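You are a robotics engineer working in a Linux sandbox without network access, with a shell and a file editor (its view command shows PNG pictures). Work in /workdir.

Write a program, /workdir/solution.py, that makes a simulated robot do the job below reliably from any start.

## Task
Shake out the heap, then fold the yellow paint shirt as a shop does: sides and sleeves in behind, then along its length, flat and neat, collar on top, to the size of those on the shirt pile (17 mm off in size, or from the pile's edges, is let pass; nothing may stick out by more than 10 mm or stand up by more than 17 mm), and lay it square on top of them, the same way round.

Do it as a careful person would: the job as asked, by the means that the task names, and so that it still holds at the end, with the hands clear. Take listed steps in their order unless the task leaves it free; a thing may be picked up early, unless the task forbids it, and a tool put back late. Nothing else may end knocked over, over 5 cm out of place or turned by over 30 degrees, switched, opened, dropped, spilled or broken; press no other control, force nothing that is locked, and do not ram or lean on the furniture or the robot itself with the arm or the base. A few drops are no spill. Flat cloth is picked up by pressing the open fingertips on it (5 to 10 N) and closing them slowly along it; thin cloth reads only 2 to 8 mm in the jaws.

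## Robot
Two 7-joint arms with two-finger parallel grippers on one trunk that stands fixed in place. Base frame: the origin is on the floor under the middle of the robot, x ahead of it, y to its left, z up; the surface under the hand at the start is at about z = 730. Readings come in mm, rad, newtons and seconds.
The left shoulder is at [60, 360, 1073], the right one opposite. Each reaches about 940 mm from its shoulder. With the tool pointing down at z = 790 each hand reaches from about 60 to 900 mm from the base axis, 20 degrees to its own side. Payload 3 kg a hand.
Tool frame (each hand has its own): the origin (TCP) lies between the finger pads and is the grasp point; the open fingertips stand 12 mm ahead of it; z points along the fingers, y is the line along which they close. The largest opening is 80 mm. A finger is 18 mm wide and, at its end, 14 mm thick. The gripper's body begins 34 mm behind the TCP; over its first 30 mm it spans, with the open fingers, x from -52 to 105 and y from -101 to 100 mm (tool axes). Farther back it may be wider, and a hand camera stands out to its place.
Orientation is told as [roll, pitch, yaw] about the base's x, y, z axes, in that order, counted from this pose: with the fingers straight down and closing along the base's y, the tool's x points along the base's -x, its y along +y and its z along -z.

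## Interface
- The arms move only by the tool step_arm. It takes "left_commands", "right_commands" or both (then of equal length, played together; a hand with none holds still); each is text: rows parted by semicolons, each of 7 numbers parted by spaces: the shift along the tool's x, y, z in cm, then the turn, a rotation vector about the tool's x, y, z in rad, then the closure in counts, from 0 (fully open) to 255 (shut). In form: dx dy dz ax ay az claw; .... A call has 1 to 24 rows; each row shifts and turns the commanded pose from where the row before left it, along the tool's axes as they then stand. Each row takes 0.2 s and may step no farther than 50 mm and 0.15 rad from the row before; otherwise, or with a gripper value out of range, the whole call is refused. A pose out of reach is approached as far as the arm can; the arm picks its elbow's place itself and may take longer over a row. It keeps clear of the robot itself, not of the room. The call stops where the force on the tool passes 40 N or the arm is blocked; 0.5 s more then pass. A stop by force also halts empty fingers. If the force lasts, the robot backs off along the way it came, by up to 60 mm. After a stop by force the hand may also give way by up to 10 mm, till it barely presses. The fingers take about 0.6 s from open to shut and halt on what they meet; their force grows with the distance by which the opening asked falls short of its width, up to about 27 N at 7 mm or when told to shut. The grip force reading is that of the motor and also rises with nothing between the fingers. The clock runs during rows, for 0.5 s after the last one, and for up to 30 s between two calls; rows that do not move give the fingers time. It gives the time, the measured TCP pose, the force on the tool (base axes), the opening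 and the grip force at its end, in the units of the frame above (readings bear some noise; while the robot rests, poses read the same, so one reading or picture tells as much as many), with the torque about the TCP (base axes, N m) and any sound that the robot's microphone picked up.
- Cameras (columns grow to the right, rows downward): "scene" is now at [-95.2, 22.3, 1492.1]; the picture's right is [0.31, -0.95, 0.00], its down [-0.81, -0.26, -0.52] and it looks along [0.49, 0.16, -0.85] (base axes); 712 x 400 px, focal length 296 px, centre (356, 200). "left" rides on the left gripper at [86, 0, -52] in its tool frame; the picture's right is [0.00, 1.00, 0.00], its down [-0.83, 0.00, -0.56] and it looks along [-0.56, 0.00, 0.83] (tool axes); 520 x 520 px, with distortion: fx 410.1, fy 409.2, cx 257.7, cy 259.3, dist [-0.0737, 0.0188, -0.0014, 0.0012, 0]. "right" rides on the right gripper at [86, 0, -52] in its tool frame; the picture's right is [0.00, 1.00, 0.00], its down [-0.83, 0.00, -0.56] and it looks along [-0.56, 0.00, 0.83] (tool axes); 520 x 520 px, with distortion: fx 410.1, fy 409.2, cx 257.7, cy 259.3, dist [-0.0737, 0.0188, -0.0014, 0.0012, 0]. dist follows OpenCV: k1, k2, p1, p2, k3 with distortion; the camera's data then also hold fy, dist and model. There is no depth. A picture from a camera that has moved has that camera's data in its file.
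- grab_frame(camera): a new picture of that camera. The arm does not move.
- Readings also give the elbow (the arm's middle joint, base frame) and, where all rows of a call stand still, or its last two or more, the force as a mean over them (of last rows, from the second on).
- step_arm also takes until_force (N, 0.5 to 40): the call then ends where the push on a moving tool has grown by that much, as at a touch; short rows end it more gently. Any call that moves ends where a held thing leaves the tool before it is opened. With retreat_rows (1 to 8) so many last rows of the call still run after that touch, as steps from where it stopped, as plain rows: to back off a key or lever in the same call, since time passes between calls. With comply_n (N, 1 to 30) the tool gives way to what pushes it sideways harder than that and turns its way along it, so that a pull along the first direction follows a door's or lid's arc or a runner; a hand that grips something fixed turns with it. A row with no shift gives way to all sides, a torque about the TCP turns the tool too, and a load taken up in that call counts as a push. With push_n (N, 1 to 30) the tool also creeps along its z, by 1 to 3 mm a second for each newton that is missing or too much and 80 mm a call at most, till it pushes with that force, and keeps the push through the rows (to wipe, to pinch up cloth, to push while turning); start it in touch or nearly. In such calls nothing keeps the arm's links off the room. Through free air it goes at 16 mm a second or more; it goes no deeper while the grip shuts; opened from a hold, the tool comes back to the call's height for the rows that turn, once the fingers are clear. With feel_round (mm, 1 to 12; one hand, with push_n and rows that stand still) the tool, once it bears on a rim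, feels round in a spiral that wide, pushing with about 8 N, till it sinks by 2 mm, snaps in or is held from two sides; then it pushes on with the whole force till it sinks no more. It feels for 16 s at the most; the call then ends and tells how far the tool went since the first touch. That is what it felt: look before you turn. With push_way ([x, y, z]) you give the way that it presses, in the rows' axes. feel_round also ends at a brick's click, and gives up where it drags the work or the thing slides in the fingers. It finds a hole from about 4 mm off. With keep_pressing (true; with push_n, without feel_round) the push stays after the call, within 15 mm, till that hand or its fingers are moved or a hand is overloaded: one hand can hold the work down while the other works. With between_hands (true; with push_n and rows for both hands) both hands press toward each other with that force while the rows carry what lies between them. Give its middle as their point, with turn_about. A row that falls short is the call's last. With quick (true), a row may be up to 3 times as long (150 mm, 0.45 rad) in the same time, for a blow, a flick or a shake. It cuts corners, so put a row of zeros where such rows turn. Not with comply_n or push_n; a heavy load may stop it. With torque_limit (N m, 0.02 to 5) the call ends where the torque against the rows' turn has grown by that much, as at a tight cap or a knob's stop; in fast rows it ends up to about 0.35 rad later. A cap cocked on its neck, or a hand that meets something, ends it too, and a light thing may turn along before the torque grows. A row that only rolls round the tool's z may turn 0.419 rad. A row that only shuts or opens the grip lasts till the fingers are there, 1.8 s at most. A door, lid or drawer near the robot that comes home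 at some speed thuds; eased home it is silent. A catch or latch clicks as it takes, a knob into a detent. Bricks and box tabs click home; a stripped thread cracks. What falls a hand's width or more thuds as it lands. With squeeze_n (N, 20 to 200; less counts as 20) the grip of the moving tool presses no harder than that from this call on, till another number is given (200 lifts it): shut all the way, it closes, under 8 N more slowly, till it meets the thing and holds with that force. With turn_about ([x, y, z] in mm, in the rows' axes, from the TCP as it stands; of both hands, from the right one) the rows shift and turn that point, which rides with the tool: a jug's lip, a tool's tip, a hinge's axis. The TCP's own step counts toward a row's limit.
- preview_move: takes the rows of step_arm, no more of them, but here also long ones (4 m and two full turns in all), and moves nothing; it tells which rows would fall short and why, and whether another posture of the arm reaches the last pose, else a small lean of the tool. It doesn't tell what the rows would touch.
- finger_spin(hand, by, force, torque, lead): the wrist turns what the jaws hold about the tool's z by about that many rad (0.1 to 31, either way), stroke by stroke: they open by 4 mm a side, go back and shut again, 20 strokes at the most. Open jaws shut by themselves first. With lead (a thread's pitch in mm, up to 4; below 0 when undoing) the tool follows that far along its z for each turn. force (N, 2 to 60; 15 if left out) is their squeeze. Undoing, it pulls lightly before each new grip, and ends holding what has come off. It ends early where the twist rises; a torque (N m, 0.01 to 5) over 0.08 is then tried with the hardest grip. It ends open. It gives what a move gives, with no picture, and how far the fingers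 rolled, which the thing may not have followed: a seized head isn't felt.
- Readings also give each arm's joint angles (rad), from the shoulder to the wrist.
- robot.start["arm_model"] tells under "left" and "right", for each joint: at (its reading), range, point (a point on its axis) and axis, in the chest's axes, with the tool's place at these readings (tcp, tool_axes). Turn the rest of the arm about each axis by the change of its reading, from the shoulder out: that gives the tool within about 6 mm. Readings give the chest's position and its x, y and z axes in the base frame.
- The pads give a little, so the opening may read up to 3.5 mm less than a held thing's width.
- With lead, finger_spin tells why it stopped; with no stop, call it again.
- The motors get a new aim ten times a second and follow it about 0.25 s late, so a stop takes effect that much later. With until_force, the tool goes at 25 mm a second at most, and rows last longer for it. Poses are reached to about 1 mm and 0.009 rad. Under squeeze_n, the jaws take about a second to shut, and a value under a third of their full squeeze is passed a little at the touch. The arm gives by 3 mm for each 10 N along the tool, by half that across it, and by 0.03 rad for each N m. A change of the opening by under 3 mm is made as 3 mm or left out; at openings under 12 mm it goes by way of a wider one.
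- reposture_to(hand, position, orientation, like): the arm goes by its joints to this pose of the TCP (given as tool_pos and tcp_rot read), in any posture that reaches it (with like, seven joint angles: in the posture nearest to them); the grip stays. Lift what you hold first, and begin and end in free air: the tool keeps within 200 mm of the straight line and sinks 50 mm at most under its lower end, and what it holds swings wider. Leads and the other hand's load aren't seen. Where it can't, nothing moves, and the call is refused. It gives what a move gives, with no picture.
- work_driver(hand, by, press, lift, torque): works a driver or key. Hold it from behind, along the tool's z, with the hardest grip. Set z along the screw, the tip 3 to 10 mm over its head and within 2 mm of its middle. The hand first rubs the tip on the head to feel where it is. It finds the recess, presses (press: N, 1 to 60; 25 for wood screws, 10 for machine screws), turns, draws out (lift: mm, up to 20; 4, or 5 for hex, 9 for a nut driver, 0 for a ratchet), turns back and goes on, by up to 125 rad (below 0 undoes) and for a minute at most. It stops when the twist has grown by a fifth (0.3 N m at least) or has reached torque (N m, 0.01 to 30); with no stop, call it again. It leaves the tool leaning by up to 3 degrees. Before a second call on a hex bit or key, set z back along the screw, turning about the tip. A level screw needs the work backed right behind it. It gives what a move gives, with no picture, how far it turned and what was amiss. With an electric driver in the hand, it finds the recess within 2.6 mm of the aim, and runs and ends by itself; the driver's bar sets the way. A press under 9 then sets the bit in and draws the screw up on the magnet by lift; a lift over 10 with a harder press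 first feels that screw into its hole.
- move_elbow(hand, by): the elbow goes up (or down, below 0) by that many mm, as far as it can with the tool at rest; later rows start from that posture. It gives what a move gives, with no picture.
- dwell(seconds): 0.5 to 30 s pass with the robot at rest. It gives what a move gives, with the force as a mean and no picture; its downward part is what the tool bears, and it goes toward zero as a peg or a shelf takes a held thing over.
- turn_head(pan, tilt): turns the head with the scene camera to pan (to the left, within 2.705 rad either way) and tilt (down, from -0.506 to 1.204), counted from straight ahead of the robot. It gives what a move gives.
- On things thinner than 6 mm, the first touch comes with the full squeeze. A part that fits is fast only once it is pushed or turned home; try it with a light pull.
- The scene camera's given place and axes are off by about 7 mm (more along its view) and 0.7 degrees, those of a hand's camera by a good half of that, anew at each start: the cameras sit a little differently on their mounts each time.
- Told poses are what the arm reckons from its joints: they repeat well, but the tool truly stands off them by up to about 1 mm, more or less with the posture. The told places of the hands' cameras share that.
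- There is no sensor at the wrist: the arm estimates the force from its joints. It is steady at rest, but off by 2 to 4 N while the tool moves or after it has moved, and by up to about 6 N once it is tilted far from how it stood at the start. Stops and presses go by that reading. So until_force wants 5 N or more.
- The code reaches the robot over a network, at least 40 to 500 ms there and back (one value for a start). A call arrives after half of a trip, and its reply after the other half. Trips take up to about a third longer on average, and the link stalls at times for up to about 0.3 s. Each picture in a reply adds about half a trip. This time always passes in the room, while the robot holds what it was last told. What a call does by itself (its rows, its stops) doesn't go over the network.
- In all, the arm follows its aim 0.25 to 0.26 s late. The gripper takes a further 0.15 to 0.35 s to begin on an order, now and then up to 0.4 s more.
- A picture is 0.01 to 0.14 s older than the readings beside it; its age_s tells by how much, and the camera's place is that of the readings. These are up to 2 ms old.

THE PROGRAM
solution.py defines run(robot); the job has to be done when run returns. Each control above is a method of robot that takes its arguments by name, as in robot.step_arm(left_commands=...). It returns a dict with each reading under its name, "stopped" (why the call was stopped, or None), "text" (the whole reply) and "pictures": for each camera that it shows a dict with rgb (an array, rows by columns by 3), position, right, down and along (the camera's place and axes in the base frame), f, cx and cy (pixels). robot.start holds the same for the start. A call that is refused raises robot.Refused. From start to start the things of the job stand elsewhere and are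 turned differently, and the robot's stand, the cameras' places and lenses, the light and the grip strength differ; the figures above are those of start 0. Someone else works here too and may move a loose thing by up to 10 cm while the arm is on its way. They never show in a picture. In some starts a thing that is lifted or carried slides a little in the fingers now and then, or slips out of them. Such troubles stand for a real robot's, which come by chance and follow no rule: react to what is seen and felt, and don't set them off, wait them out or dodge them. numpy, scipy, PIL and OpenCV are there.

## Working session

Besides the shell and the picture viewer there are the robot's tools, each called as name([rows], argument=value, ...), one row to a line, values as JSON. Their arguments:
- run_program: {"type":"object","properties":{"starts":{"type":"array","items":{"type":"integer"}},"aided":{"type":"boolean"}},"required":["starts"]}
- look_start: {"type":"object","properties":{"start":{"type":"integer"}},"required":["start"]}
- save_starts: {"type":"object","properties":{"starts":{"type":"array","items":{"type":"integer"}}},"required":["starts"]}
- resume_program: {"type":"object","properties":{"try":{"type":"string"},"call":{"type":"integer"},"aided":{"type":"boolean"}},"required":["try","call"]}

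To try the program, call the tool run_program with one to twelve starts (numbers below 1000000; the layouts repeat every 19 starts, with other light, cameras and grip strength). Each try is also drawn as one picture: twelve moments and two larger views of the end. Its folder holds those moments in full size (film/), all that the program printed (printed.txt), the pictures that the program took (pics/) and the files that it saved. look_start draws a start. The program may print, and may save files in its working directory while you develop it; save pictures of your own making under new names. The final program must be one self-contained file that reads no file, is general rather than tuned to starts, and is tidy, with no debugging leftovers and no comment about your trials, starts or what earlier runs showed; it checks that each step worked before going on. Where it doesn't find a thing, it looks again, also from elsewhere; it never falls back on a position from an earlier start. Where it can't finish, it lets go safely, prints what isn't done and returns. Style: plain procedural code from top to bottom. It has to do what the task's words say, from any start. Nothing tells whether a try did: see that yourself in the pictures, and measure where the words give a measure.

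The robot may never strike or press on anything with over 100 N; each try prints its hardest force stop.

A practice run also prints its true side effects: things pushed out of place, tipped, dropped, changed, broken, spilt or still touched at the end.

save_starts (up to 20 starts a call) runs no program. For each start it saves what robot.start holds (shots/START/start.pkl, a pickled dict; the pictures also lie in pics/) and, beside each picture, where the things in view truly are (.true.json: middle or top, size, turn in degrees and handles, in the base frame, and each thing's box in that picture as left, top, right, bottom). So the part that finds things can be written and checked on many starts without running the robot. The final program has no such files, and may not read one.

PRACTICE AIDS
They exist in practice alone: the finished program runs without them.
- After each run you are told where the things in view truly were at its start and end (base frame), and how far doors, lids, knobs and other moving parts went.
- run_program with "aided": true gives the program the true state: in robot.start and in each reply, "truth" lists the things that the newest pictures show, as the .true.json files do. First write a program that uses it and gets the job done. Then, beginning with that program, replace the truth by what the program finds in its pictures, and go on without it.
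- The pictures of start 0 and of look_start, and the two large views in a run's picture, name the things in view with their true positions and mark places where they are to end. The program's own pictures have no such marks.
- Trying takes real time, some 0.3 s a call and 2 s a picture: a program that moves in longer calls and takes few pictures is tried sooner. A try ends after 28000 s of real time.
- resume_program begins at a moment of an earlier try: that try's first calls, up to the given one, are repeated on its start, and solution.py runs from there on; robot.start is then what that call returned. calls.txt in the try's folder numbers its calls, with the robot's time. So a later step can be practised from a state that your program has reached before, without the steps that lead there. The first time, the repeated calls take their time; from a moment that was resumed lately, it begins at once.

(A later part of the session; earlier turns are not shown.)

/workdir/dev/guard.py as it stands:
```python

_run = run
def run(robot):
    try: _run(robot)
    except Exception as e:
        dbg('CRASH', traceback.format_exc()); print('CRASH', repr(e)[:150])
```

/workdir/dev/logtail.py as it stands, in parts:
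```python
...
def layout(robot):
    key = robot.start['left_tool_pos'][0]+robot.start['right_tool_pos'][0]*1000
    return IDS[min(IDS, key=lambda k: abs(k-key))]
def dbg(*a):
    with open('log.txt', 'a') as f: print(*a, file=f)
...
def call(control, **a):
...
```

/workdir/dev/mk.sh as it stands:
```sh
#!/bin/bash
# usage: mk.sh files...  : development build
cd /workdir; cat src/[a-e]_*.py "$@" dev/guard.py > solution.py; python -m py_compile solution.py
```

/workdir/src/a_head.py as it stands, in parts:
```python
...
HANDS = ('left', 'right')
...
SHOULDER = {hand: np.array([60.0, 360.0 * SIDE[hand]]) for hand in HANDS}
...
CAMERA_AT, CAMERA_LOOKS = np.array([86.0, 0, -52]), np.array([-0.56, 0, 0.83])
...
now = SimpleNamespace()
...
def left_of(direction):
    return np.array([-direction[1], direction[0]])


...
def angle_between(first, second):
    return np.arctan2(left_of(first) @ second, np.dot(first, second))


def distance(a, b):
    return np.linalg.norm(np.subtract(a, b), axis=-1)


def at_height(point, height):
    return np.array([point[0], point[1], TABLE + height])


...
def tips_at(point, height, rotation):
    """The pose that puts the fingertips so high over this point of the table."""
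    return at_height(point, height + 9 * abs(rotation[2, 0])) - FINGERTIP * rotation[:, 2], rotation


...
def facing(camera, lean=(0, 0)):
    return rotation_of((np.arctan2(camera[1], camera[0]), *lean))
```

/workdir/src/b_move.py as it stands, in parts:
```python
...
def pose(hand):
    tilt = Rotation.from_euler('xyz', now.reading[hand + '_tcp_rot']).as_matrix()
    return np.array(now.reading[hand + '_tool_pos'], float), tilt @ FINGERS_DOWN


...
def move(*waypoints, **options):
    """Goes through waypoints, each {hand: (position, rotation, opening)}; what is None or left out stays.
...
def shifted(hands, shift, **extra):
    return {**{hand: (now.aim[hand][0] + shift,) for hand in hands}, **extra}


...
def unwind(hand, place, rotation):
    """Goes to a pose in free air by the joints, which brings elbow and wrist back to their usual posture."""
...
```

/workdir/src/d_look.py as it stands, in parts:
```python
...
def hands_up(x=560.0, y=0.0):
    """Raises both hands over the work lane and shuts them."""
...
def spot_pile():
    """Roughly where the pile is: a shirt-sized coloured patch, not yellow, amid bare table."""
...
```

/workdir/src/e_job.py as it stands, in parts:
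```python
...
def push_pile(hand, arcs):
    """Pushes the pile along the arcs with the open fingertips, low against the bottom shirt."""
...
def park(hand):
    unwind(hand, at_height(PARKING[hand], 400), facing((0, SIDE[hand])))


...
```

```bash
cd /workdir && for s in 57 60 62 63 64 65 68 70 71 72 73 75; do echo "== $s"; awk '/^== return_pile/{n++} n>=2' runs/024_start$s/log.txt | grep -A1 "push_pile>attempt" | grep -E "^     [lr] " | sed -E 's/ +/ /g' | awk '{print}' | sed -E 's/ q .*//' | cut -c1-110 | head -3; done; for s in 1 10 12 2; do echo "== 023 $s"; awk '/^== return_pile/{n++} n>=1' runs/023_start$s/log.txt | grep -E "^     [lr] " | sed -E 's/ +/ /g; s/ q .*//' | cut -c1-110 | tail -8; done
```

```text
== 57
 r [587.4, -273.0, 753.4] aim [ 589.1 -294.7 749. ] F [0.1, 1.3, -2.7] w 79.8
 r [589.7, -291.6, 751.7] aim [ 589.1 -294.7 749. ] F [-1.9, 4.7, 7.6] w 79.8
 r [612.6, -300.8, 751.9] aim [ 656.6 -423.1 749. ] F [-0.1, 2.0, -2.6] w 79.8
== 60
 r [575.2, -245.0, 753.0] aim [ 584.9 -315.5 749. ] F [0.8, 0.4, 2.2] w 79.9
 r [581.6, -295.0, 752.4] aim [ 588.3 -330.1 749. ] F [-0.1, -0.7, 1.2] w 79.9
 r [587.8, -326.4, 752.5] aim [ 588.3 -330.1 749. ] F [-1.7, 6.7, 10.7] w 79.9
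== 62
 r [660.6, -278.2, 753.1] aim [ 660. -278.7 749. ] F [-0.2, 6.2, 8.7] w 80.0
 r [526.6, -332.3, 752.8] aim [ 527.3 -335.2 749. ] F [1.4, 7.0, 8.2] w 80.0
== 63
 r [543.7, -222.9, 752.5] aim [ 544.4 -285.4 749. ] F [-0.2, 2.8, 1.4] w 79.9
 r [541.9, -268.4, 753.6] aim [ 557. -338. 749.] F [1.1, 1.0, 1.7] w 79.9
 r [551.4, -323.6, 754.0] aim [ 557. -338. 749.] F [-0.8, 2.2, 2.2] w 79.9
== 64
 r [561.1, -261.0, 751.2] aim [ 563.1 -263.3 749. ] F [-1.3, 5.9, 9.3] w 79.9
 r [565.5, -289.1, 751.8] aim [ 572.6 -305.5 749. ] F [-1.9, 0.2, 2.1] w 79.9
 r [572.2, -302.4, 751.7] aim [ 572.6 -305.5 749. ] F [-3.6, 4.4, 9.8] w 79.9
== 65
 l [747.2, -68.9, 752.5] aim [ 758.8 -128. 751.7] F [-2.6, -0.9, 1.2] w 80.0
 l [750.8, -85.7, 752.8] aim [ 761.4 -141.9 753.6] F [-1.4, -1.0, 1.7] w 80.0
 l [761.5, -141.5, 753.2] aim [ 761.4 -141.9 753.6] F [-0.9, -2.3, -1.8] w 80.0
== 68
 r [599.0, -202.1, 750.9] aim [ 597.9 -202.4 749. ] F [2.4, 7.3, 5.7] w 80.1
 r [580.9, -269.7, 752.1] aim [ 582.6 -321.7 749. ] F [-0.4, 2.2, 0.4] w 80.1
 r [581.0, -298.6, 752.6] aim [ 582.6 -321.7 749. ] F [-0.4, 2.2, 1.3] w 80.1
== 70
 r [539.1, -259.3, 752.1] aim [ 539.6 -261. 749. ] F [0.5, 2.9, 1.2] w 79.9
 r [545.1, -286.7, 752.1] aim [ 545.2 -288.5 749. ] F [-3.9, 5.6, 11.2] w 79.9
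 r [716.1, -336.3, 753.2] aim [ 716.3 -338.7 749. ] F [-2.0, 5.5, 11.4] w 79.9
== 71
 r [564.1, -254.0, 752.0] aim [ 569.5 -290.1 749. ] F [-3.6, 1.7, 2.1] w 80.0
 r [568.9, -286.9, 752.2] aim [ 569.5 -290.1 749. ] F [-3.1, 7.8, 9.4] w 80.0
 r [658.9, -319.8, 754.7] aim [ 686.5 -365.9 749. ] F [-0.9, 3.2, 2.0] w 80.0
== 72
 l [731.2, -34.3, 753.0] aim [ 758.6 -130.1 751. ] F [2.0, -1.5, 2.2] w 79.9
 l [743.2, -63.1, 753.0] aim [ 761.9 -143.9 753.1] F [0.0, 0.4, 2.2] w 79.9
 l [751.4, -103.8, 754.1] aim [ 761.9 -143.9 753.1] F [0.3, -0.5, 2.4] w 79.9
== 73
 r [564.5, -234.0, 751.6] aim [ 566. -265.8 749. ] F [1.7, 0.0, 0.4] w 80.1
 r [574.3, -318.2, 753.4] aim [ 582.5 -349.4 749. ] F [1.3, -0.8, 0.9] w 80.1
 r [583.6, -351.6, 752.8] aim [ 584.1 -354.5 749. ] F [-2.5, 6.0, 9.7] w 79.9
== 75
 r [591.5, -233.7, 752.9] aim [ 591.6 -242.9 749. ] F [1.2, -1.6, 1.2] w 79.9
 r [591.4, -240.8, 750.5] aim [ 591.6 -242.9 749. ] F [0.0, 2.6, 6.5] w 79.9
 r [622.8, -267.2, 753.4] aim [ 646.4 -376.1 749. ] F [1.2, -1.7, 1.9] w 79.9
== 023 1
 r [597.0, -183.4, 748.9] aim [ 596.7 -182.5 748.7] F [-0.8, 0.1, 0.6] w 80.0
 r [577.2, -185.6, 749.2] aim [ 576.8 -184.4 748.7] F [0.5, 0.8, -0.2] w 80.0
 r [571.3, -318.3, 749.8] aim [ 571.5 -316.9 748.7] F [-1.7, 1.9, 1.7] w 80.0
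 r [579.1, -358.9, 752.8] aim [ 579.2 -359.6 748.7] F [-2.4, 6.2, 11.1] w 80.0
 r [572.0, -349.2, 749.9] aim [ 571.6 -347.8 748.7] F [-0.1, 0.1, 1.8] w 80.0
 r [566.3, -341.3, 879.0] aim [ 567.3 -341.1 878.7] F [-0.9, 0.8, 0.0] w 80.0
 r [630.9, -429.2, 1081.2] aim [ 631.4 -429. 1079.3] F [-1.0, 2.2, 2.0] w 0.0
 r [630.4, -290.9, 1063.9] aim [ 630.9 -290.8 1063.1] F [-2.3, 1.6, -0.2] w 0.0
== 023 10
 r [600.0, -238.3, 749.2] aim [ 600.4 -238. 748.7] F [-2.6, 0.8, 0.0] w 80.0
 r [597.8, -224.9, 748.7] aim [ 598.8 -224.1 748.7] F [-2.0, -1.3, 0.1] w 80.0
 r [616.0, -222.5, 748.9] aim [ 616.6 -222. 748.7] F [-1.5, 0.6, 0.0] w 80.0
 r [647.6, -388.5, 748.7] aim [ 648.8 -387.9 748.7] F [-1.3, 0.8, -0.9] w 80.0
 r [651.1, -375.2, 748.9] aim [ 652.4 -374.4 748.7] F [-3.2, -0.6, 0.0] w 80.0
 r [653.9, -367.4, 877.7] aim [ 654.5 -366.7 878.7] F [-1.3, -0.5, -0.3] w 80.0
 r [604.5, -478.6, 1079.8] aim [ 604.2 -477.8 1080.3] F [-1.8, -0.3, -0.3] w 0.0
 r [604.2, -339.8, 1064.7] aim [ 604.2 -339.5 1064.1] F [-2.6, -0.2, -0.2] w 0.0
== 023 12
 r [624.9, -358.0, 747.9] aim [ 625.8 -358.4 748.7] F [-1.8, 3.0, -0.1] w 79.7
 r [632.7, -347.2, 747.6] aim [ 634.4 -347.3 748.7] F [-2.1, 2.3, 0.3] w 79.7
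 r [602.6, -323.8, 748.9] aim [ 604. -323.9 748.7] F [-0.2, 1.1, -1.0] w 79.7
 r [483.7, -465.2, 749.0] aim [ 484. -465.8 748.7] F [-1.3, 2.1, -1.2] w 79.7
 r [488.0, -452.5, 749.2] aim [ 488.2 -452.4 748.7] F [-2.2, 1.0, -0.9] w 79.7
 r [490.5, -444.3, 879.5] aim [ 490.6 -444.8 878.7] F [-2.0, 2.6, -1.2] w 79.7
 r [464.8, -563.0, 1080.6] aim [ 464.5 -563.1 1080.3] F [-1.5, 1.6, 0.4] w 0.0
 r [464.6, -425.3, 1063.6] aim [ 464.5 -424.8 1064.1] F [-2.4, 1.7, -2.0] w 0.0
== 023 2
 r [571.0, -234.1, 749.1] aim [ 570.8 -236.1 748.7] F [1.4, 0.7, 0.8] w 79.9
 r [608.7, -225.1, 749.2] aim [ 608.6 -227.4 748.7] F [-1.3, 0.8, -0.7] w 79.9
 r [663.9, -362.8, 748.8] aim [ 663.7 -365.3 748.7] F [0.5, 3.2, 1.1] w 79.9
 r [663.7, -430.6, 747.7] aim [ 664.2 -433.2 748.7] F [-0.3, 1.9, 1.1] w 79.9
 r [670.8, -419.5, 747.4] aim [ 671.7 -421.3 748.7] F [1.1, 0.3, 1.7] w 79.9
 r [675.5, -412.2, 878.2] aim [ 675.9 -414.6 878.7] F [1.0, 1.5, 2.0] w 79.9
 r [578.8, -497.2, 1079.9] aim [ 579.4 -498.1 1080.3] F [1.2, 1.1, 0.6] w 0.0
 r [580.0, -359.2, 1063.4] aim [ 579.4 -359.7 1064.1] F [0.6, 0.3, 1.4] w 0.0
```

```bash
cd /workdir && cat > dev/pen.py <<'EOF'
"""how deep the TCP stood against the teal and purple at the end of the first return push"""
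import sys,re,ast,numpy as np
for d in sys.argv[1:]:
    L=open(f'/workdir/runs/{d}/log.txt').read().split('\n')
    i0=[i for i,l in enumerate(L) if l.startswith('== return_pile')]
    if not i0: continue
    i0=i0[1] if d.startswith('024') and len(i0)>1 else i0[0]
    tcp=None;T={};T0={};seen=False;done=False
    for i in range(i0,len(L)):
        l=L[i]
        if l.startswith('[') and 'push_pile>attempt' in l:
            m=re.findall(r'-?\d+\.?\d*',L[i+1].split('aim')[0]); tcp=np.array(m[:3],float); F=L[i+1].split('F')[1].split('w')[0]; seen=True
        if l.startswith('TRUTH') and seen:
            T={t['name'].split()[-3]:t for t in ast.literal_eval(l[6:]) if 'shirt' in t['name']}; break
    for i in range(i0+30,0,-1):
        if L[i].startswith('TRUTH'):
            T0={t['name'].split()[-3]:t for t in ast.literal_eval(L[i][6:]) if 'shirt' in t['name']}; break
    if 'purple' not in T or 'purple' not in T0: print(d,'no'); continue
    def rel(T,p):
        P=T['purple']; a=np.radians(P['yaw']+90); ax=np.array([np.cos(a),np.sin(a)]); return np.round((np.array(p[:2])-P['centre'][:2])@np.column_stack([ax,[-ax[1],ax[0]]]))
    print(d,'tcp',rel(T,tcp),tcp[2],F,'teal',rel(T0,T0['teal']['centre']),rel(T,T['teal']['centre']) if 'teal' in T else '','yellow',rel(T0,T0['yellow']['centre']),rel(T,T['yellow']['centre']),'neck',rel(T0,T0['yellow']['neck']),rel(T,T['yellow']['neck']))
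EOF
python dev/pen.py $(cd runs; ls -d 023_* 024_*) 2>&1 | cut -c1-220
```

```text
023_start1 tcp [-29. 100.] 752.8  [-2.4, 6.2, 11.1]  teal [ 3. -4.] [-3. -7.] yellow [-12.  -0.] [-12.  -6.] neck [104.  -1.] [103.  -6.]
023_start10 tcp [ 13. 101.] 748.7  [-1.3, 0.8, -0.9]  teal [ 2. -4.] [-2. -6.] yellow [-38.  -0.] [-41.  -3.] neck [ 87. -19.] [ 85. -21.]
023_start12 tcp [-14. 101.] 749.0  [-1.3, 2.1, -1.2]  teal [ 1. -4.] [-4. -4.] yellow [-11.   5.] [-10.   2.] neck [104.   7.] [104.   1.]
023_start15 tcp [ -5. 111.] 763.7  [-1.6, 7.4, 11.8]  teal [ 1. -1.] [ 4. 22.] yellow [-37.  -0.] [-56. -19.] neck [102.  -8.] [ 82. -28.]
023_start17 tcp [-52.  98.] 748.8  [1.9, 1.5, -0.8]  teal [ 2. -6.] [-3. -7.] yellow [-33.   3.] [-36.  -4.] neck [95. -3.] [ 92. -11.]
023_start2 tcp [ 36. 101.] 747.7  [-0.3, 1.9, 1.1]  teal [ 2. -3.] [-6. -2.] yellow [-36.  -1.] [-38.  -6.] neck [96.  1.] [93. -8.]
023_start4 tcp [-5. 99.] 748.1  [-0.3, 2.4, 3.7]  teal [ 3. -2.] [ 2. -0.] yellow [-14.  -0.] [-15.  -1.] neck [103.  -8.] [104.  -8.]
023_start6 tcp [ 14. 102.] 754.9  [-4.4, 7.4, 12.7]  teal [ 2. -5.] [3. 5.] yellow [-4.  5.] [-5. -5.] neck [115.   2.] [115. -14.]
023_start7 tcp [ 31. 101.] 749.6  [-1.3, -2.9, -2.8]  teal [ 1. -5.] [-2. -8.] yellow [-20.  -3.] [-23. -12.] neck [102. -14.] [101. -26.]
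023_start8 tcp [-28. 106.] 749.1  [-2.2, -0.2, 1.0]  teal [0. 1.] [3. 7.] yellow [-12.  -2.] [-13. -12.] neck [108.  -1.] [107. -16.]
023_start9 tcp [-52.  99.] 748.2  [1.4, 0.4, 2.4]  teal [ 3. -6.] [-4. -8.] yellow [-37.  -2.] [-38.  -7.] neck [ 97. -21.] [ 97. -24.]
024_start57 tcp [ -5. 103.] 754.2  [-0.4, 0.3, -1.9]  teal [ 2. -3.] [3. 5.] yellow [-12.   2.] [-15. -15.] neck [104.  -3.] [102. -23.]
024_start60 tcp [-21. 101.] 752.4  [-0.6, 1.1, 4.3]  teal [ 3. -3.] [-3. -5.] yellow [-99. 213.] [ 32. 445.] neck [-92. 193.] [ 36. 429.]
024_start62 tcp [-14. 104.] 752.8  [1.4, 7.0, 8.2]  teal [ 2. -5.] [ 3. -5.] yellow [-4. -7.] [-10. -16.] neck [117. -15.] [111. -23.]
024_start63 tcp [ 20. 106.] 754.6  [-0.2, 1.3, 1.9]  teal [ 1. -6.] [2. 6.] yellow [-18.  -3.] [-25. -25.] neck [100. -24.] [ 94. -46.]
024_start64 tcp [ 23. 105.] 754.4  [-1.5, -0.6, 1.5]  teal [ 1. -5.] [2. 4.] yellow [-8. -2.] [-16. -28.] neck [110.  -0.] [103. -32.]
024_start65 tcp [-11. 106.] 753.2  [-0.9, -2.3, -1.8]  teal [1. 1.] [1. 5.] yellow [-254.   94.] [-259.  258.] neck [-213.   64.] [-218.  229.]
024_start68 tcp [-19. 101.] 752.0  [-2.1, 8.2, 9.0]  teal [ 2. -4.] [ 2. -1.] yellow [-7. -3.] [ -9. -17.] neck [109.  -8.] [107. -26.]
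024_start70 tcp [ 43. 107.] 753.8  [3.1, 6.9, 7.6]  teal [ 1. -5.] [-2.  3.] yellow [-12.   7.] [-16.  -5.] neck [113.   0.] [108. -16.]
024_start71 tcp [ 17. 106.] 753.2  [-1.4, 3.1, 2.8]  teal [ 1. -5.] [-0.  2.] yellow [-9. -2.] [-15. -21.] neck [110.  -2.] [104. -29.]
024_start72 tcp [-18. 102.] 754.1  [0.3, -0.5, 2.4]  teal [ 2. -2.] [2. 5.] yellow [-18.  -4.] [-21. -16.] neck [105.  -9.] [101. -20.]
024_start73 tcp [ -0. 102.] 752.1  [1.5, -0.4, 0.0]  teal [ 2. -3.] [-3. -5.] yellow [-11.  -2.] [-12. -18.] neck [102.  -5.] [101. -21.]
024_start75 tcp [  4. 104.] 753.4  [0.6, 5.6, 12.9]  teal [ 2. -5.] [ 0. -6.] yellow [-13.  -5.] [-17. -20.] neck [107.  -8.] [103. -25.]
```

```bash
cd /workdir && cat > dev/pushy.py <<'EOF'
VARS = [(0.45, 2, 8), (0.45, 1, 8), (0.35, 2, 8), (0.55, 1, 8), (0.45, 4, 8), (0.45, 2, 4), (0.55, 0, 8)]
def true_pile():
    r = call('grab_frame', camera='scene'); T = {t['name'].split()[1]: t for t in r['truth'] if 'folded' in t['name']}
    p = T['purple']; a = np.radians(p['yaw'] + 90)
    return SimpleNamespace(middle=np.array(p['centre'][:2]), axis=np.array([np.cos(a), np.sin(a)]), length=221, width=181), {k: (t['centre'], t['yaw'], t['tilt']) for k, t in T.items()}
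def run(robot):
    now.robot, now.reading, now.mount, now.lane, now.home = robot, robot.start, {}, -40.0, None
    now.aim = {hand: pose(hand) for hand in HANDS}; now.opening = dict.fromkeys(HANDS, 80)
    k = layout(robot); call('turn_head', pan=-0.5, tilt=0.85); park('left')
    for i in range(4):
        unwind('right', at_height((500, -250), 420), facing((0, -1)))
        now.pile, T = true_pile()
        try: push_pile('right', [(150, angle_between(now.pile.axis, (1, 0)) / 300)])
        except Setback as e: print('FWD STOP', str(e)[:40]); move(shifted(['right'], [0, 0, 120]))
        unwind('right', at_height((500, -200), 420), facing((0, -1)))
        pile, T = true_pile(); lean, h, row = v = VARS[(k * 4 + i) % len(VARS)]
        ahead = -left_of(pile.axis); p = pile.middle - ahead * (pile.width / 2 + 12) + pile.axis * (20 if i % 2 else -20)
        def at(d, rise=0, step=30): return {'step': step, 'right': (*tips_at(p + d * ahead, h + rise, facing(ahead, lean * ahead)), 80)}
        res = 'ok'; info = []
        try:
            move(at(-18, 130, 45), at(-18, 25, 45)); move(at(-14, 0, 15))
            for d in (-14, 50, 100, 150):
                move(at(d, 0, row + 0.5)); info.append((round(pose('right')[0][2] - now.aim['right'][0][2], 1), round(now.reading['right_force'][2])))
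        except Setback as e: res = 'STOP ' + str(e)[:22]
        move(shifted(['right'], [*(-15 * ahead), 0]), shifted(['right'], [*(-25 * ahead), 130]))
        unwind('right', at_height((500, -200), 420), facing((0, -1)))
        after, T2 = true_pile()
        dbg('V', v, res, *[f'{a}/{b}' for a, b in info], 'slip', [np.round(np.subtract(t['purple'][0], t['teal'][0])[:2]).tolist() for t in (T, T2) if 'teal' in t])
EOF
dev/mk.sh dev/logtail.py dev/pushy.py
```

```text
(no output)
```

run_program(starts=[0,1,2,3,4,5,9,10,11,12,13,14], aided=true)

```text
start 0: the program ran to its end; ended at 9 s after 4 calls; force stops 0; side effects: none; picture: runs/025_start0/film.png
truly, at the start (base frame, mm): yellow paint shirt middle [385.0, 59.0, 762.0], its own corners (two of the hem, then the upper outer ends) [[464.0, 63.0, 731.0], [392.0, 54.0, 731.0], [336.0, 157.0, 731.0], [440.0, -18.0, 731.0]], the middle of its top edge [301.0, 81.0, 735.0], 20% lying open; laundry tray middle [623.0, 414.0, 755.0], turned -12.0 degrees; folded purple paint shirt middle [666.0, -536.0, 761.0], turned -82.0 degrees
truly, at the end (base frame, mm): yellow paint shirt middle [385.0, 59.0, 762.0], its own corners (two of the hem, then the upper outer ends) [[464.0, 63.0, 731.0], [392.0, 54.0, 731.0], [336.0, 157.0, 731.0], [440.0, -18.0, 731.0]], the middle of its top edge [301.0, 81.0, 735.0], 20% lying open; laundry tray middle [623.0, 414.0, 755.0], turned -12.0 degrees
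CRASH KeyError('purple')

start 1: the program ran to its end; ended at 9 s after 4 calls; force stops 0; side effects: none; picture: runs/025_start1/film.png
truly, at the start (base frame, mm): yellow paint shirt middle [441.0, 77.0, 762.0], its own corners (two of the hem, then the upper outer ends) [[362.0, 73.0, 731.0], [434.0, 82.0, 731.0], [490.0, -21.0, 731.0], [386.0, 154.0, 731.0]], the middle of its top edge [525.0, 55.0, 735.0], 20% lying open; laundry tray middle [647.0, 418.0, 755.0], turned -15.0 degrees
truly, at the end (base frame, mm): yellow paint shirt middle [441.0, 77.0, 762.0], its own corners (two of the hem, then the upper outer ends) [[362.0, 73.0, 731.0], [434.0, 82.0, 731.0], [490.0, -21.0, 731.0], [386.0, 154.0, 731.0]], the middle of its top edge [525.0, 55.0, 735.0], 20% lying open; laundry tray middle [647.0, 418.0, 755.0], turned -15.0 degrees
CRASH KeyError('purple')

start 2: the program ran to its end; ended at 9 s after 4 calls; force stops 0; side effects: none; picture: runs/025_start2/film.png
truly, at the start (base frame, mm): yellow paint shirt middle [391.0, 27.0, 762.0], its own corners (two of the hem, then the upper outer ends) [[312.0, 23.0, 731.0], [384.0, 32.0, 731.0], [440.0, -71.0, 731.0], [336.0, 104.0, 731.0]], the middle of its top edge [475.0, 5.0, 735.0], 20% lying open; laundry tray middle [654.0, 416.0, 755.0], turned 1.0 degrees
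truly, at the end (base frame, mm): yellow paint shirt middle [391.0, 27.0, 762.0], its own corners (two of the hem, then the upper outer ends) [[312.0, 23.0, 731.0], [384.0, 32.0, 731.0], [440.0, -71.0, 731.0], [336.0, 104.0, 731.0]], the middle of its top edge [475.0, 5.0, 735.0], 20% lying open; laundry tray middle [654.0, 416.0, 755.0], turned 1.0 degrees
CRASH KeyError('purple')

start 3: the program ran to its end; ended at 9 s after 4 calls; force stops 0; side effects: none; picture: runs/025_start3/film.png
truly, at the start (base frame, mm): yellow paint shirt middle [485.0, 9.0, 762.0], its own corners (two of the hem, then the upper outer ends) [[564.0, 13.0, 731.0], [492.0, 4.0, 731.0], [436.0, 107.0, 731.0], [540.0, -68.0, 731.0]], the middle of its top edge [401.0, 31.0, 735.0], 20% lying open; laundry tray middle [727.0, 397.0, 755.0], turned 5.0 degrees; folded purple paint shirt middle [726.0, -529.0, 761.0], turned -56.0 degrees; folded teal paint shirt middle [728.0, -540.0, 740.0], turned -59.0 degrees
truly, at the end (base frame, mm): yellow paint shirt middle [485.0, 9.0, 762.0], its own corners (two of the hem, then the upper outer ends) [[564.0, 13.0, 731.0], [492.0, 4.0, 731.0], [436.0, 107.0, 731.0], [540.0, -68.0, 731.0]], the middle of its top edge [401.0, 31.0, 735.0], 20% lying open
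CRASH KeyError('purple')

start 4: the program ran to its end; ended at 9 s after 4 calls; force stops 0; side effects: none; picture: runs/025_start4/film.png
truly, at the start (base frame, mm): yellow paint shirt middle [391.0, 27.0, 762.0], its own corners (two of the hem, then the upper outer ends) [[312.0, 23.0, 731.0], [384.0, 32.0, 731.0], [440.0, -71.0, 731.0], [336.0, 104.0, 731.0]], the middle of its top edge [475.0, 5.0, 735.0], 20% lying open; laundry tray middle [590.0, 397.0, 755.0], turned 10.0 degrees; folded purple paint shirt middle [647.0, -500.0, 761.0], turned -77.0 degrees; folded teal paint shirt middle [650.0, -502.0, 740.0], turned -79.0 degrees
truly, at the end (base frame, mm): yellow paint shirt middle [391.0, 27.0, 762.0], its own corners (two of the hem, then the upper outer ends) [[312.0, 23.0, 731.0], [384.0, 32.0, 731.0], [440.0, -71.0, 731.0], [336.0, 104.0, 731.0]], the middle of its top edge [475.0, 5.0, 735.0], 20% lying open; laundry tray middle [590.0, 397.0, 755.0], turned 10.0 degrees
CRASH KeyError('purple')

start 5: the program ran to its end; ended at 38 s after 20 calls; force stops 1, the hardest at 40 N; side effects: none; picture: runs/025_start5/film.png
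truly, at the start (base frame, mm): yellow paint shirt middle [391.0, 127.0, 762.0], its own corners (two of the hem, then the upper outer ends) [[312.0, 123.0, 731.0], [384.0, 132.0, 731.0], [440.0, 29.0, 731.0], [336.0, 204.0, 731.0]], the middle of its top edge [475.0, 105.0, 735.0], 20% lying open; laundry tray middle [637.0, 504.0, 755.0], turned 1.0 degrees
truly, at the end (base frame, mm): yellow paint shirt middle [391.0, 127.0, 762.0], its own corners (two of the hem, then the upper outer ends) [[312.0, 123.0, 731.0], [384.0, 132.0, 731.0], [440.0, 29.0, 731.0], [336.0, 204.0, 731.0]], the middle of its top edge [475.0, 105.0, 735.0], 20% lying open
CRASH KeyError('purple')

start 9: the program ran to its end; ended at 9 s after 4 calls; force stops 0; side effects: none; picture: runs/025_start9/film.png
truly, at the start (base frame, mm): yellow paint shirt middle [391.0, 27.0, 762.0], its own corners (two of the hem, then the upper outer ends) [[312.0, 23.0, 731.0], [384.0, 32.0, 731.0], [440.0, -71.0, 731.0], [336.0, 104.0, 731.0]], the middle of its top edge [475.0, 5.0, 735.0], 20% lying open; laundry tray middle [611.0, 386.0, 755.0], turned 3.0 degrees; folded purple paint shirt middle [592.0, -507.0, 761.0], turned -57.0 degrees; folded teal paint shirt middle [595.0, -518.0, 740.0], turned -60.0 degrees
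truly, at the end (base frame, mm): yellow paint shirt middle [391.0, 27.0, 762.0], its own corners (two of the hem, then the upper outer ends) [[312.0, 23.0, 731.0], [384.0, 32.0, 731.0], [440.0, -71.0, 731.0], [336.0, 104.0, 731.0]], the middle of its top edge [475.0, 5.0, 735.0], 20% lying open; laundry tray middle [611.0, 386.0, 755.0], turned 3.0 degrees
CRASH KeyError('purple')

start 10: the program ran to its end; ended at 9 s after 4 calls; force stops 0; side effects: none; picture: runs/025_start10/film.png
truly, at the start (base frame, mm): yellow paint shirt middle [391.0, 77.0, 762.0], its own corners (two of the hem, then the upper outer ends) [[312.0, 73.0, 731.0], [384.0, 82.0, 731.0], [440.0, -21.0, 731.0], [336.0, 154.0, 731.0]], the middle of its top edge [475.0, 55.0, 735.0], 20% lying open; laundry tray middle [643.0, 429.0, 755.0], turned 9.0 degrees
truly, at the end (base frame, mm): yellow paint shirt middle [391.0, 77.0, 762.0], its own corners (two of the hem, then the upper outer ends) [[312.0, 73.0, 731.0], [384.0, 82.0, 731.0], [440.0, -21.0, 731.0], [336.0, 154.0, 731.0]], the middle of its top edge [475.0, 55.0, 735.0], 20% lying open; laundry tray middle [643.0, 429.0, 755.0], turned 9.0 degrees
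CRASH KeyError('purple')

start 11: the program ran to its end; ended at 36 s after 20 calls; force stops 0; side effects: none; picture: runs/025_start11/film.png
truly, at the start (base frame, mm): yellow paint shirt middle [391.0, 127.0, 762.0], its own corners (two of the hem, then the upper outer ends) [[312.0, 123.0, 731.0], [384.0, 132.0, 731.0], [440.0, 29.0, 731.0], [336.0, 204.0, 731.0]], the middle of its top edge [475.0, 105.0, 735.0], 20% lying open; laundry tray middle [662.0, 495.0, 755.0], turned -5.0 degrees
truly, at the end (base frame, mm): yellow paint shirt middle [391.0, 127.0, 762.0], its own corners (two of the hem, then the upper outer ends) [[312.0, 123.0, 731.0], [384.0, 132.0, 731.0], [440.0, 29.0, 731.0], [336.0, 204.0, 731.0]], the middle of its top edge [475.0, 105.0, 735.0], 20% lying open
CRASH KeyError('purple')

start 12: the program ran to its end; ended at 10 s after 4 calls; force stops 0; side effects: none; picture: runs/025_start12/film.png
truly, at the start (base frame, mm): yellow paint shirt middle [391.0, 27.0, 762.0], its own corners (two of the hem, then the upper outer ends) [[312.0, 23.0, 731.0], [384.0, 32.0, 731.0], [440.0, -71.0, 731.0], [336.0, 104.0, 731.0]], the middle of its top edge [475.0, 5.0, 735.0], 20% lying open; laundry tray middle [643.0, 382.0, 755.0], turned -17.0 degrees
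truly, at the end (base frame, mm): yellow paint shirt middle [391.0, 27.0, 762.0], its own corners (two of the hem, then the upper outer ends) [[312.0, 23.0, 731.0], [384.0, 32.0, 731.0], [440.0, -71.0, 731.0], [336.0, 104.0, 731.0]], the middle of its top edge [475.0, 5.0, 735.0], 20% lying open; laundry tray middle [643.0, 382.0, 755.0], turned -17.0 degrees
CRASH KeyError('purple')

start 13: the program ran to its end; ended at 9 s after 4 calls; force stops 0; side effects: none; picture: runs/025_start13/film.png
truly, at the start (base frame, mm): yellow paint shirt middle [491.0, 27.0, 762.0], its own corners (two of the hem, then the upper outer ends) [[412.0, 23.0, 731.0], [484.0, 32.0, 731.0], [540.0, -71.0, 731.0], [436.0, 104.0, 731.0]], the middle of its top edge [575.0, 5.0, 735.0], 20% lying open; laundry tray middle [749.0, 381.0, 755.0], turned -5.0 degrees
truly, at the end (base frame, mm): yellow paint shirt middle [491.0, 27.0, 762.0], its own corners (two of the hem, then the upper outer ends) [[412.0, 23.0, 731.0], [484.0, 32.0, 731.0], [540.0, -71.0, 731.0], [436.0, 104.0, 731.0]], the middle of its top edge [575.0, 5.0, 735.0], 20% lying open
CRASH KeyError('purple')

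start 14: the program ran to its end; ended at 9 s after 4 calls; force stops 0; side effects: none; picture: runs/025_start14/film.png
truly, at the start (base frame, mm): yellow paint shirt middle [391.0, 77.0, 762.0], its own corners (two of the hem, then the upper outer ends) [[312.0, 73.0, 731.0], [384.0, 82.0, 731.0], [440.0, -21.0, 731.0], [336.0, 154.0, 731.0]], the middle of its top edge [475.0, 55.0, 735.0], 20% lying open; laundry tray middle [567.0, 446.0, 755.0], turned 3.0 degrees
truly, at the end (base frame, mm): yellow paint shirt middle [391.0, 77.0, 762.0], its own corners (two of the hem, then the upper outer ends) [[312.0, 73.0, 731.0], [384.0, 82.0, 731.0], [440.0, -21.0, 731.0], [336.0, 154.0, 731.0]], the middle of its top edge [475.0, 55.0, 735.0], 20% lying open; laundry tray middle [567.0, 446.0, 755.0], turned 3.0 degrees
CRASH KeyError('purple')
```

```bash
cd /workdir && python - <<'EOF'
s=open('dev/pushy.py').read()
s=s.replace("""def true_pile():
    r = call('grab_frame', camera='scene'); T =""","""def true_pile(middle):
    rotation = facing((0, -1), (np.clip((distance(middle, SHOULDER['right']) - 560) / 500, 0, 0.45), -0.5))
    move({'right': (at_height(middle + [0, 45], 40) - 400 * rotation @ CAMERA_LOOKS - rotation @ CAMERA_AT, rotation, 0)})
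    r = call('grab_frame', camera='right'); T =""")
s=s.replace("call('turn_head', pan=-0.5, tilt=0.85); park('left')","hands_up(); mid = spot_pile(); park('left')")
s=s.replace("        unwind('right', at_height((500, -250), 420), facing((0, -1)))\n        now.pile, T = true_pile()","        now.pile, T = true_pile(mid)")
s=s.replace("        unwind('right', at_height((500, -200), 420), facing((0, -1)))\n        pile, T = true_pile();","        pile, T = true_pile(now.pile.middle);")
s=s.replace("        unwind('right', at_height((500, -200), 420), facing((0, -1)))\n        after, T2 = true_pile()","        after, T2 = true_pile(pile.middle + 150 * ahead); mid = after.middle")
open('dev/pushy.py','w').write(s)
EOF
dev/mk.sh dev/logtail.py dev/pushy.py
```

```text
(no output)
```

run_program(starts=[0,1,2,4,5,9,10,11], aided=true)

```text
start 0: the program ran to its end; ended at 121 s after 78 calls; force stops 0; side effects: none; picture: runs/026_start0/film.png
truly, at the start (base frame, mm): yellow paint shirt middle [385.0, 59.0, 762.0], its own corners (two of the hem, then the upper outer ends) [[464.0, 63.0, 731.0], [392.0, 54.0, 731.0], [336.0, 157.0, 731.0], [440.0, -18.0, 731.0]], the middle of its top edge [301.0, 81.0, 735.0], 20% lying open; laundry tray middle [623.0, 414.0, 755.0], turned -12.0 degrees; folded purple paint shirt middle [666.0, -536.0, 761.0], turned -82.0 degrees
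truly, at the end (base frame, mm): yellow paint shirt middle [385.0, 59.0, 762.0], its own corners (two of the hem, then the upper outer ends) [[464.0, 63.0, 731.0], [392.0, 54.0, 731.0], [336.0, 157.0, 731.0], [440.0, -18.0, 731.0]], the middle of its top edge [301.0, 81.0, 735.0], 20% lying open; folded purple paint shirt middle [666.0, -502.0, 761.0], turned -86.0 degrees; folded teal paint shirt middle [669.0, -506.0, 740.0], turned -88.0 degrees; laundry tray middle [623.0, 414.0, 755.0], turned -12.0 degrees

start 1: the program ran to its end; ended at 133 s after 78 calls; force stops 0; side effects: none; picture: runs/026_start1/film.png
truly, at the start (base frame, mm): yellow paint shirt middle [441.0, 77.0, 762.0], its own corners (two of the hem, then the upper outer ends) [[362.0, 73.0, 731.0], [434.0, 82.0, 731.0], [490.0, -21.0, 731.0], [386.0, 154.0, 731.0]], the middle of its top edge [525.0, 55.0, 735.0], 20% lying open; laundry tray middle [647.0, 418.0, 755.0], turned -15.0 degrees
truly, at the end (base frame, mm): yellow paint shirt middle [441.0, 77.0, 762.0], its own corners (two of the hem, then the upper outer ends) [[362.0, 73.0, 731.0], [434.0, 82.0, 731.0], [490.0, -21.0, 731.0], [386.0, 154.0, 731.0]], the middle of its top edge [525.0, 55.0, 735.0], 20% lying open; folded purple paint shirt middle [630.0, -416.0, 761.0], turned -86.0 degrees; folded teal paint shirt middle [634.0, -419.0, 740.0], turned -87.0 degrees; laundry tray middle [647.0, 418.0, 755.0], turned -15.0 degrees

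start 2: the program ran to its end; ended at 131 s after 78 calls; force stops 0; side effects: shirt pile was pushed out of place; picture: runs/026_start2/film.png
truly, at the start (base frame, mm): yellow paint shirt middle [391.0, 27.0, 762.0], its own corners (two of the hem, then the upper outer ends) [[312.0, 23.0, 731.0], [384.0, 32.0, 731.0], [440.0, -71.0, 731.0], [336.0, 104.0, 731.0]], the middle of its top edge [475.0, 5.0, 735.0], 20% lying open; laundry tray middle [654.0, 416.0, 755.0], turned 1.0 degrees
truly, at the end (base frame, mm): yellow paint shirt middle [391.0, 27.0, 762.0], its own corners (two of the hem, then the upper outer ends) [[312.0, 23.0, 731.0], [384.0, 32.0, 731.0], [440.0, -71.0, 731.0], [336.0, 104.0, 731.0]], the middle of its top edge [475.0, 5.0, 735.0], 20% lying open; folded purple paint shirt middle [625.0, -492.0, 761.0], turned -90.0 degrees; folded teal paint shirt middle [625.0, -497.0, 740.0], turned -91.0 degrees; laundry tray middle [654.0, 416.0, 755.0], turned 1.0 degrees

start 4: the program ran to its end; ended at 128 s after 78 calls; force stops 0; side effects: none; picture: runs/026_start4/film.png
truly, at the start (base frame, mm): yellow paint shirt middle [391.0, 27.0, 762.0], its own corners (two of the hem, then the upper outer ends) [[312.0, 23.0, 731.0], [384.0, 32.0, 731.0], [440.0, -71.0, 731.0], [336.0, 104.0, 731.0]], the middle of its top edge [475.0, 5.0, 735.0], 20% lying open; laundry tray middle [590.0, 397.0, 755.0], turned 10.0 degrees; folded purple paint shirt middle [647.0, -500.0, 761.0], turned -77.0 degrees; folded teal paint shirt middle [650.0, -502.0, 740.0], turned -79.0 degrees
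truly, at the end (base frame, mm): yellow paint shirt middle [391.0, 27.0, 762.0], its own corners (two of the hem, then the upper outer ends) [[312.0, 23.0, 731.0], [384.0, 32.0, 731.0], [440.0, -71.0, 731.0], [336.0, 104.0, 731.0]], the middle of its top edge [475.0, 5.0, 735.0], 20% lying open; folded purple paint shirt middle [642.0, -466.0, 761.0], turned -83.0 degrees; folded teal paint shirt middle [646.0, -468.0, 740.0], turned -86.0 degrees; laundry tray middle [590.0, 397.0, 755.0], turned 10.0 degrees

start 5: the program ran to its end; ended at 126 s after 78 calls; force stops 0; side effects: none; picture: runs/026_start5/film.png
truly, at the start (base frame, mm): yellow paint shirt middle [391.0, 127.0, 762.0], its own corners (two of the hem, then the upper outer ends) [[312.0, 123.0, 731.0], [384.0, 132.0, 731.0], [440.0, 29.0, 731.0], [336.0, 204.0, 731.0]], the middle of its top edge [475.0, 105.0, 735.0], 20% lying open; laundry tray middle [637.0, 504.0, 755.0], turned 1.0 degrees
truly, at the end (base frame, mm): yellow paint shirt middle [391.0, 127.0, 762.0], its own corners (two of the hem, then the upper outer ends) [[312.0, 123.0, 731.0], [384.0, 132.0, 731.0], [440.0, 29.0, 731.0], [336.0, 204.0, 731.0]], the middle of its top edge [475.0, 105.0, 735.0], 20% lying open; folded purple paint shirt middle [569.0, -424.0, 761.0], turned -88.0 degrees; folded teal paint shirt middle [570.0, -428.0, 740.0], turned -89.0 degrees

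start 9: the program ran to its end; ended at 127 s after 78 calls; force stops 0; side effects: none; picture: runs/026_start9/film.png
truly, at the start (base frame, mm): yellow paint shirt middle [391.0, 27.0, 762.0], its own corners (two of the hem, then the upper outer ends) [[312.0, 23.0, 731.0], [384.0, 32.0, 731.0], [440.0, -71.0, 731.0], [336.0, 104.0, 731.0]], the middle of its top edge [475.0, 5.0, 735.0], 20% lying open; laundry tray middle [611.0, 386.0, 755.0], turned 3.0 degrees; folded purple paint shirt middle [592.0, -507.0, 761.0], turned -57.0 degrees; folded teal paint shirt middle [595.0, -518.0, 740.0], turned -60.0 degrees
truly, at the end (base frame, mm): yellow paint shirt middle [391.0, 27.0, 762.0], its own corners (two of the hem, then the upper outer ends) [[312.0, 23.0, 731.0], [384.0, 32.0, 731.0], [440.0, -71.0, 731.0], [336.0, 104.0, 731.0]], the middle of its top edge [475.0, 5.0, 735.0], 20% lying open; folded purple paint shirt middle [558.0, -491.0, 761.0], turned -86.0 degrees; folded teal paint shirt middle [562.0, -492.0, 740.0], turned -87.0 degrees; laundry tray middle [611.0, 386.0, 755.0], turned 3.0 degrees

start 10: the program ran to its end; ended at 141 s after 78 calls; force stops 0; side effects: none; picture: runs/026_start10/film.png
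truly, at the start (base frame, mm): yellow paint shirt middle [391.0, 77.0, 762.0], its own corners (two of the hem, then the upper outer ends) [[312.0, 73.0, 731.0], [384.0, 82.0, 731.0], [440.0, -21.0, 731.0], [336.0, 154.0, 731.0]], the middle of its top edge [475.0, 55.0, 735.0], 20% lying open; laundry tray middle [643.0, 429.0, 755.0], turned 9.0 degrees
truly, at the end (base frame, mm): yellow paint shirt middle [391.0, 77.0, 762.0], its own corners (two of the hem, then the upper outer ends) [[312.0, 73.0, 731.0], [384.0, 82.0, 731.0], [440.0, -21.0, 731.0], [336.0, 154.0, 731.0]], the middle of its top edge [475.0, 55.0, 735.0], 20% lying open; folded purple paint shirt middle [637.0, -457.0, 761.0], turned -86.0 degrees; folded teal paint shirt middle [639.0, -461.0, 740.0], turned -88.0 degrees; laundry tray middle [643.0, 429.0, 755.0], turned 9.0 degrees

start 11: the program ran to its end; ended at 129 s after 78 calls; force stops 0; side effects: none; picture: runs/026_start11/film.png
truly, at the start (base frame, mm): yellow paint shirt middle [391.0, 127.0, 762.0], its own corners (two of the hem, then the upper outer ends) [[312.0, 123.0, 731.0], [384.0, 132.0, 731.0], [440.0, 29.0, 731.0], [336.0, 204.0, 731.0]], the middle of its top edge [475.0, 105.0, 735.0], 20% lying open; laundry tray middle [662.0, 495.0, 755.0], turned -5.0 degrees
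truly, at the end (base frame, mm): yellow paint shirt middle [391.0, 127.0, 762.0], its own corners (two of the hem, then the upper outer ends) [[312.0, 123.0, 731.0], [384.0, 132.0, 731.0], [440.0, 29.0, 731.0], [336.0, 204.0, 731.0]], the middle of its top edge [475.0, 105.0, 735.0], 20% lying open; folded purple paint shirt middle [619.0, -389.0, 761.0], turned -85.0 degrees; folded teal paint shirt middle [622.0, -392.0, 740.0], turned -87.0 degrees
```

```bash
cd /workdir; grep -h "^V \|CRASH" runs/026_*/log.txt | sort | cut -c1-170
```

```text
V (0.35, 2, 8) ok -0.4/3 -0.2/3 -1.0/2 -0.6/1 slip [[-3.0, 1.0], [-2.0, 2.0]]
V (0.35, 2, 8) ok 0.0/0 0.2/-1 0.0/0 -0.1/-2 slip [[-3.0, 2.0], [-3.0, 3.0]]
V (0.35, 2, 8) ok 0.1/-1 0.7/-3 -0.2/-2 -0.1/-1 slip [[-2.0, 1.0], [-2.0, 1.0]]
V (0.35, 2, 8) ok 0.2/1 1.0/0 0.8/0 0.3/1 slip [[-1.0, 3.0], [-1.0, 4.0]]
V (0.35, 2, 8) ok 0.4/0 0.6/0 0.4/0 -0.1/0 slip [[2.0, 9.0], [0.0, 8.0]]
V (0.35, 2, 8) ok 0.6/3 0.7/4 0.5/2 0.2/3 slip [[-3.0, 0.0], [-3.0, -1.0]]
V (0.45, 1, 8) ok -0.0/2 0.1/1 0.3/0 0.3/2 slip [[-2.0, 2.0], [-1.0, 3.0]]
V (0.45, 1, 8) ok -0.1/0 0.5/0 0.2/-1 0.5/-1 slip [[-1.0, 1.0], [-2.0, 4.0]]
V (0.45, 1, 8) ok 0.1/5 0.4/3 -0.0/4 0.4/2 slip [[-2.0, 5.0], [-2.0, 4.0]]
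V (0.45, 1, 8) ok 0.3/0 -0.3/0 -0.0/-1 0.5/-1 slip [[-3.0, 2.0], [-3.0, 4.0]]
V (0.45, 1, 8) ok 0.5/2 0.5/1 -0.0/0 0.1/0 slip [[4.0, 10.0], [4.0, 10.0]]
V (0.45, 2, 4) ok -0.1/0 -1.0/-3 -0.0/-2 -0.4/-3 slip [[-2.0, 0.0], [-3.0, 3.0]]
V (0.45, 2, 4) ok 0.1/0 -0.9/2 -0.4/3 -0.2/-1 slip [[-3.0, 1.0], [-4.0, 2.0]]
V (0.45, 2, 4) ok 0.1/2 -0.4/1 0.5/2 0.6/-1 slip [[-3.0, 0.0], [-4.0, 0.0]]
V (0.45, 2, 4) ok 0.6/0 -0.3/0 0.4/-1 0.3/0 slip [[2.0, 10.0], [1.0, 11.0]]
V (0.45, 2, 8) ok -0.1/2 0.1/-1 0.1/-1 -0.1/1 slip [[-3.0, 0.0], [-4.0, 3.0]]
V (0.45, 2, 8) ok -0.3/1 -0.2/0 -0.3/4 0.6/1 slip [[-1.0, 4.0], [-1.0, 5.0]]
V (0.45, 2, 8) ok 0.5/0 0.6/0 0.8/-1 0.7/0 slip [[-2.0, 3.0], [-1.0, 4.0]]
V (0.45, 2, 8) ok 1.0/0 0.2/-1 1.0/-1 1.3/0 slip [[-2.0, 1.0], [-2.0, 3.0]]
V (0.45, 4, 8) ok -0.0/3 0.2/3 -0.2/1 0.1/2 slip [[-3.0, 0.0], [-4.0, 1.0]]
V (0.45, 4, 8) ok -0.4/0 0.2/0 -0.2/0 0.4/-1 slip [[-3.0, 2.0], [0.0, 5.0]]
V (0.45, 4, 8) ok -0.5/3 -0.5/2 -0.8/1 0.1/2 slip [[-3.0, 1.0], [-3.0, 3.0]]
V (0.45, 4, 8) ok 0.1/1 0.1/1 0.1/1 0.2/2 slip [[-3.0, 5.0], [-2.0, 3.0]]
V (0.45, 4, 8) ok 0.5/-1 -0.0/-2 0.1/-1 -0.3/0 slip [[-3.0, 0.0], [-3.0, 1.0]]
V (0.55, 0, 8) ok 0.3/0 0.2/0 0.1/0 0.3/2 slip [[1.0, 4.0], [0.0, 6.0]]
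V (0.55, 0, 8) ok 0.4/2 0.6/2 0.1/1 -0.1/3 slip [[-3.0, 0.0], [-3.0, 1.0]]
V (0.55, 0, 8) ok 0.6/2 0.3/2 0.3/1 0.2/2 slip [[1.0, 6.0], [1.0, 7.0]]
V (0.55, 1, 8) ok -0.0/1 0.1/-2 0.1/0 0.5/-2 slip [[-2.0, 0.0], [-3.0, 1.0]]
V (0.55, 1, 8) ok -0.0/4 -0.1/3 -0.0/3 -0.6/2 slip [[-3.0, -2.0], [-3.0, 1.0]]
V (0.55, 1, 8) ok 0.1/0 -0.1/1 0.2/3 -0.7/3 slip [[-2.0, 0.0], [-3.0, 2.0]]
V (0.55, 1, 8) ok 0.4/-1 -0.5/-1 0.5/-1 0.2/0 slip [[-3.0, 3.0], [-3.0, 4.0]]
V (0.55, 1, 8) ok 0.4/0 -0.3/0 -0.3/0 -0.5/0 slip [[-1.0, 4.0], [0.0, 6.0]]
```

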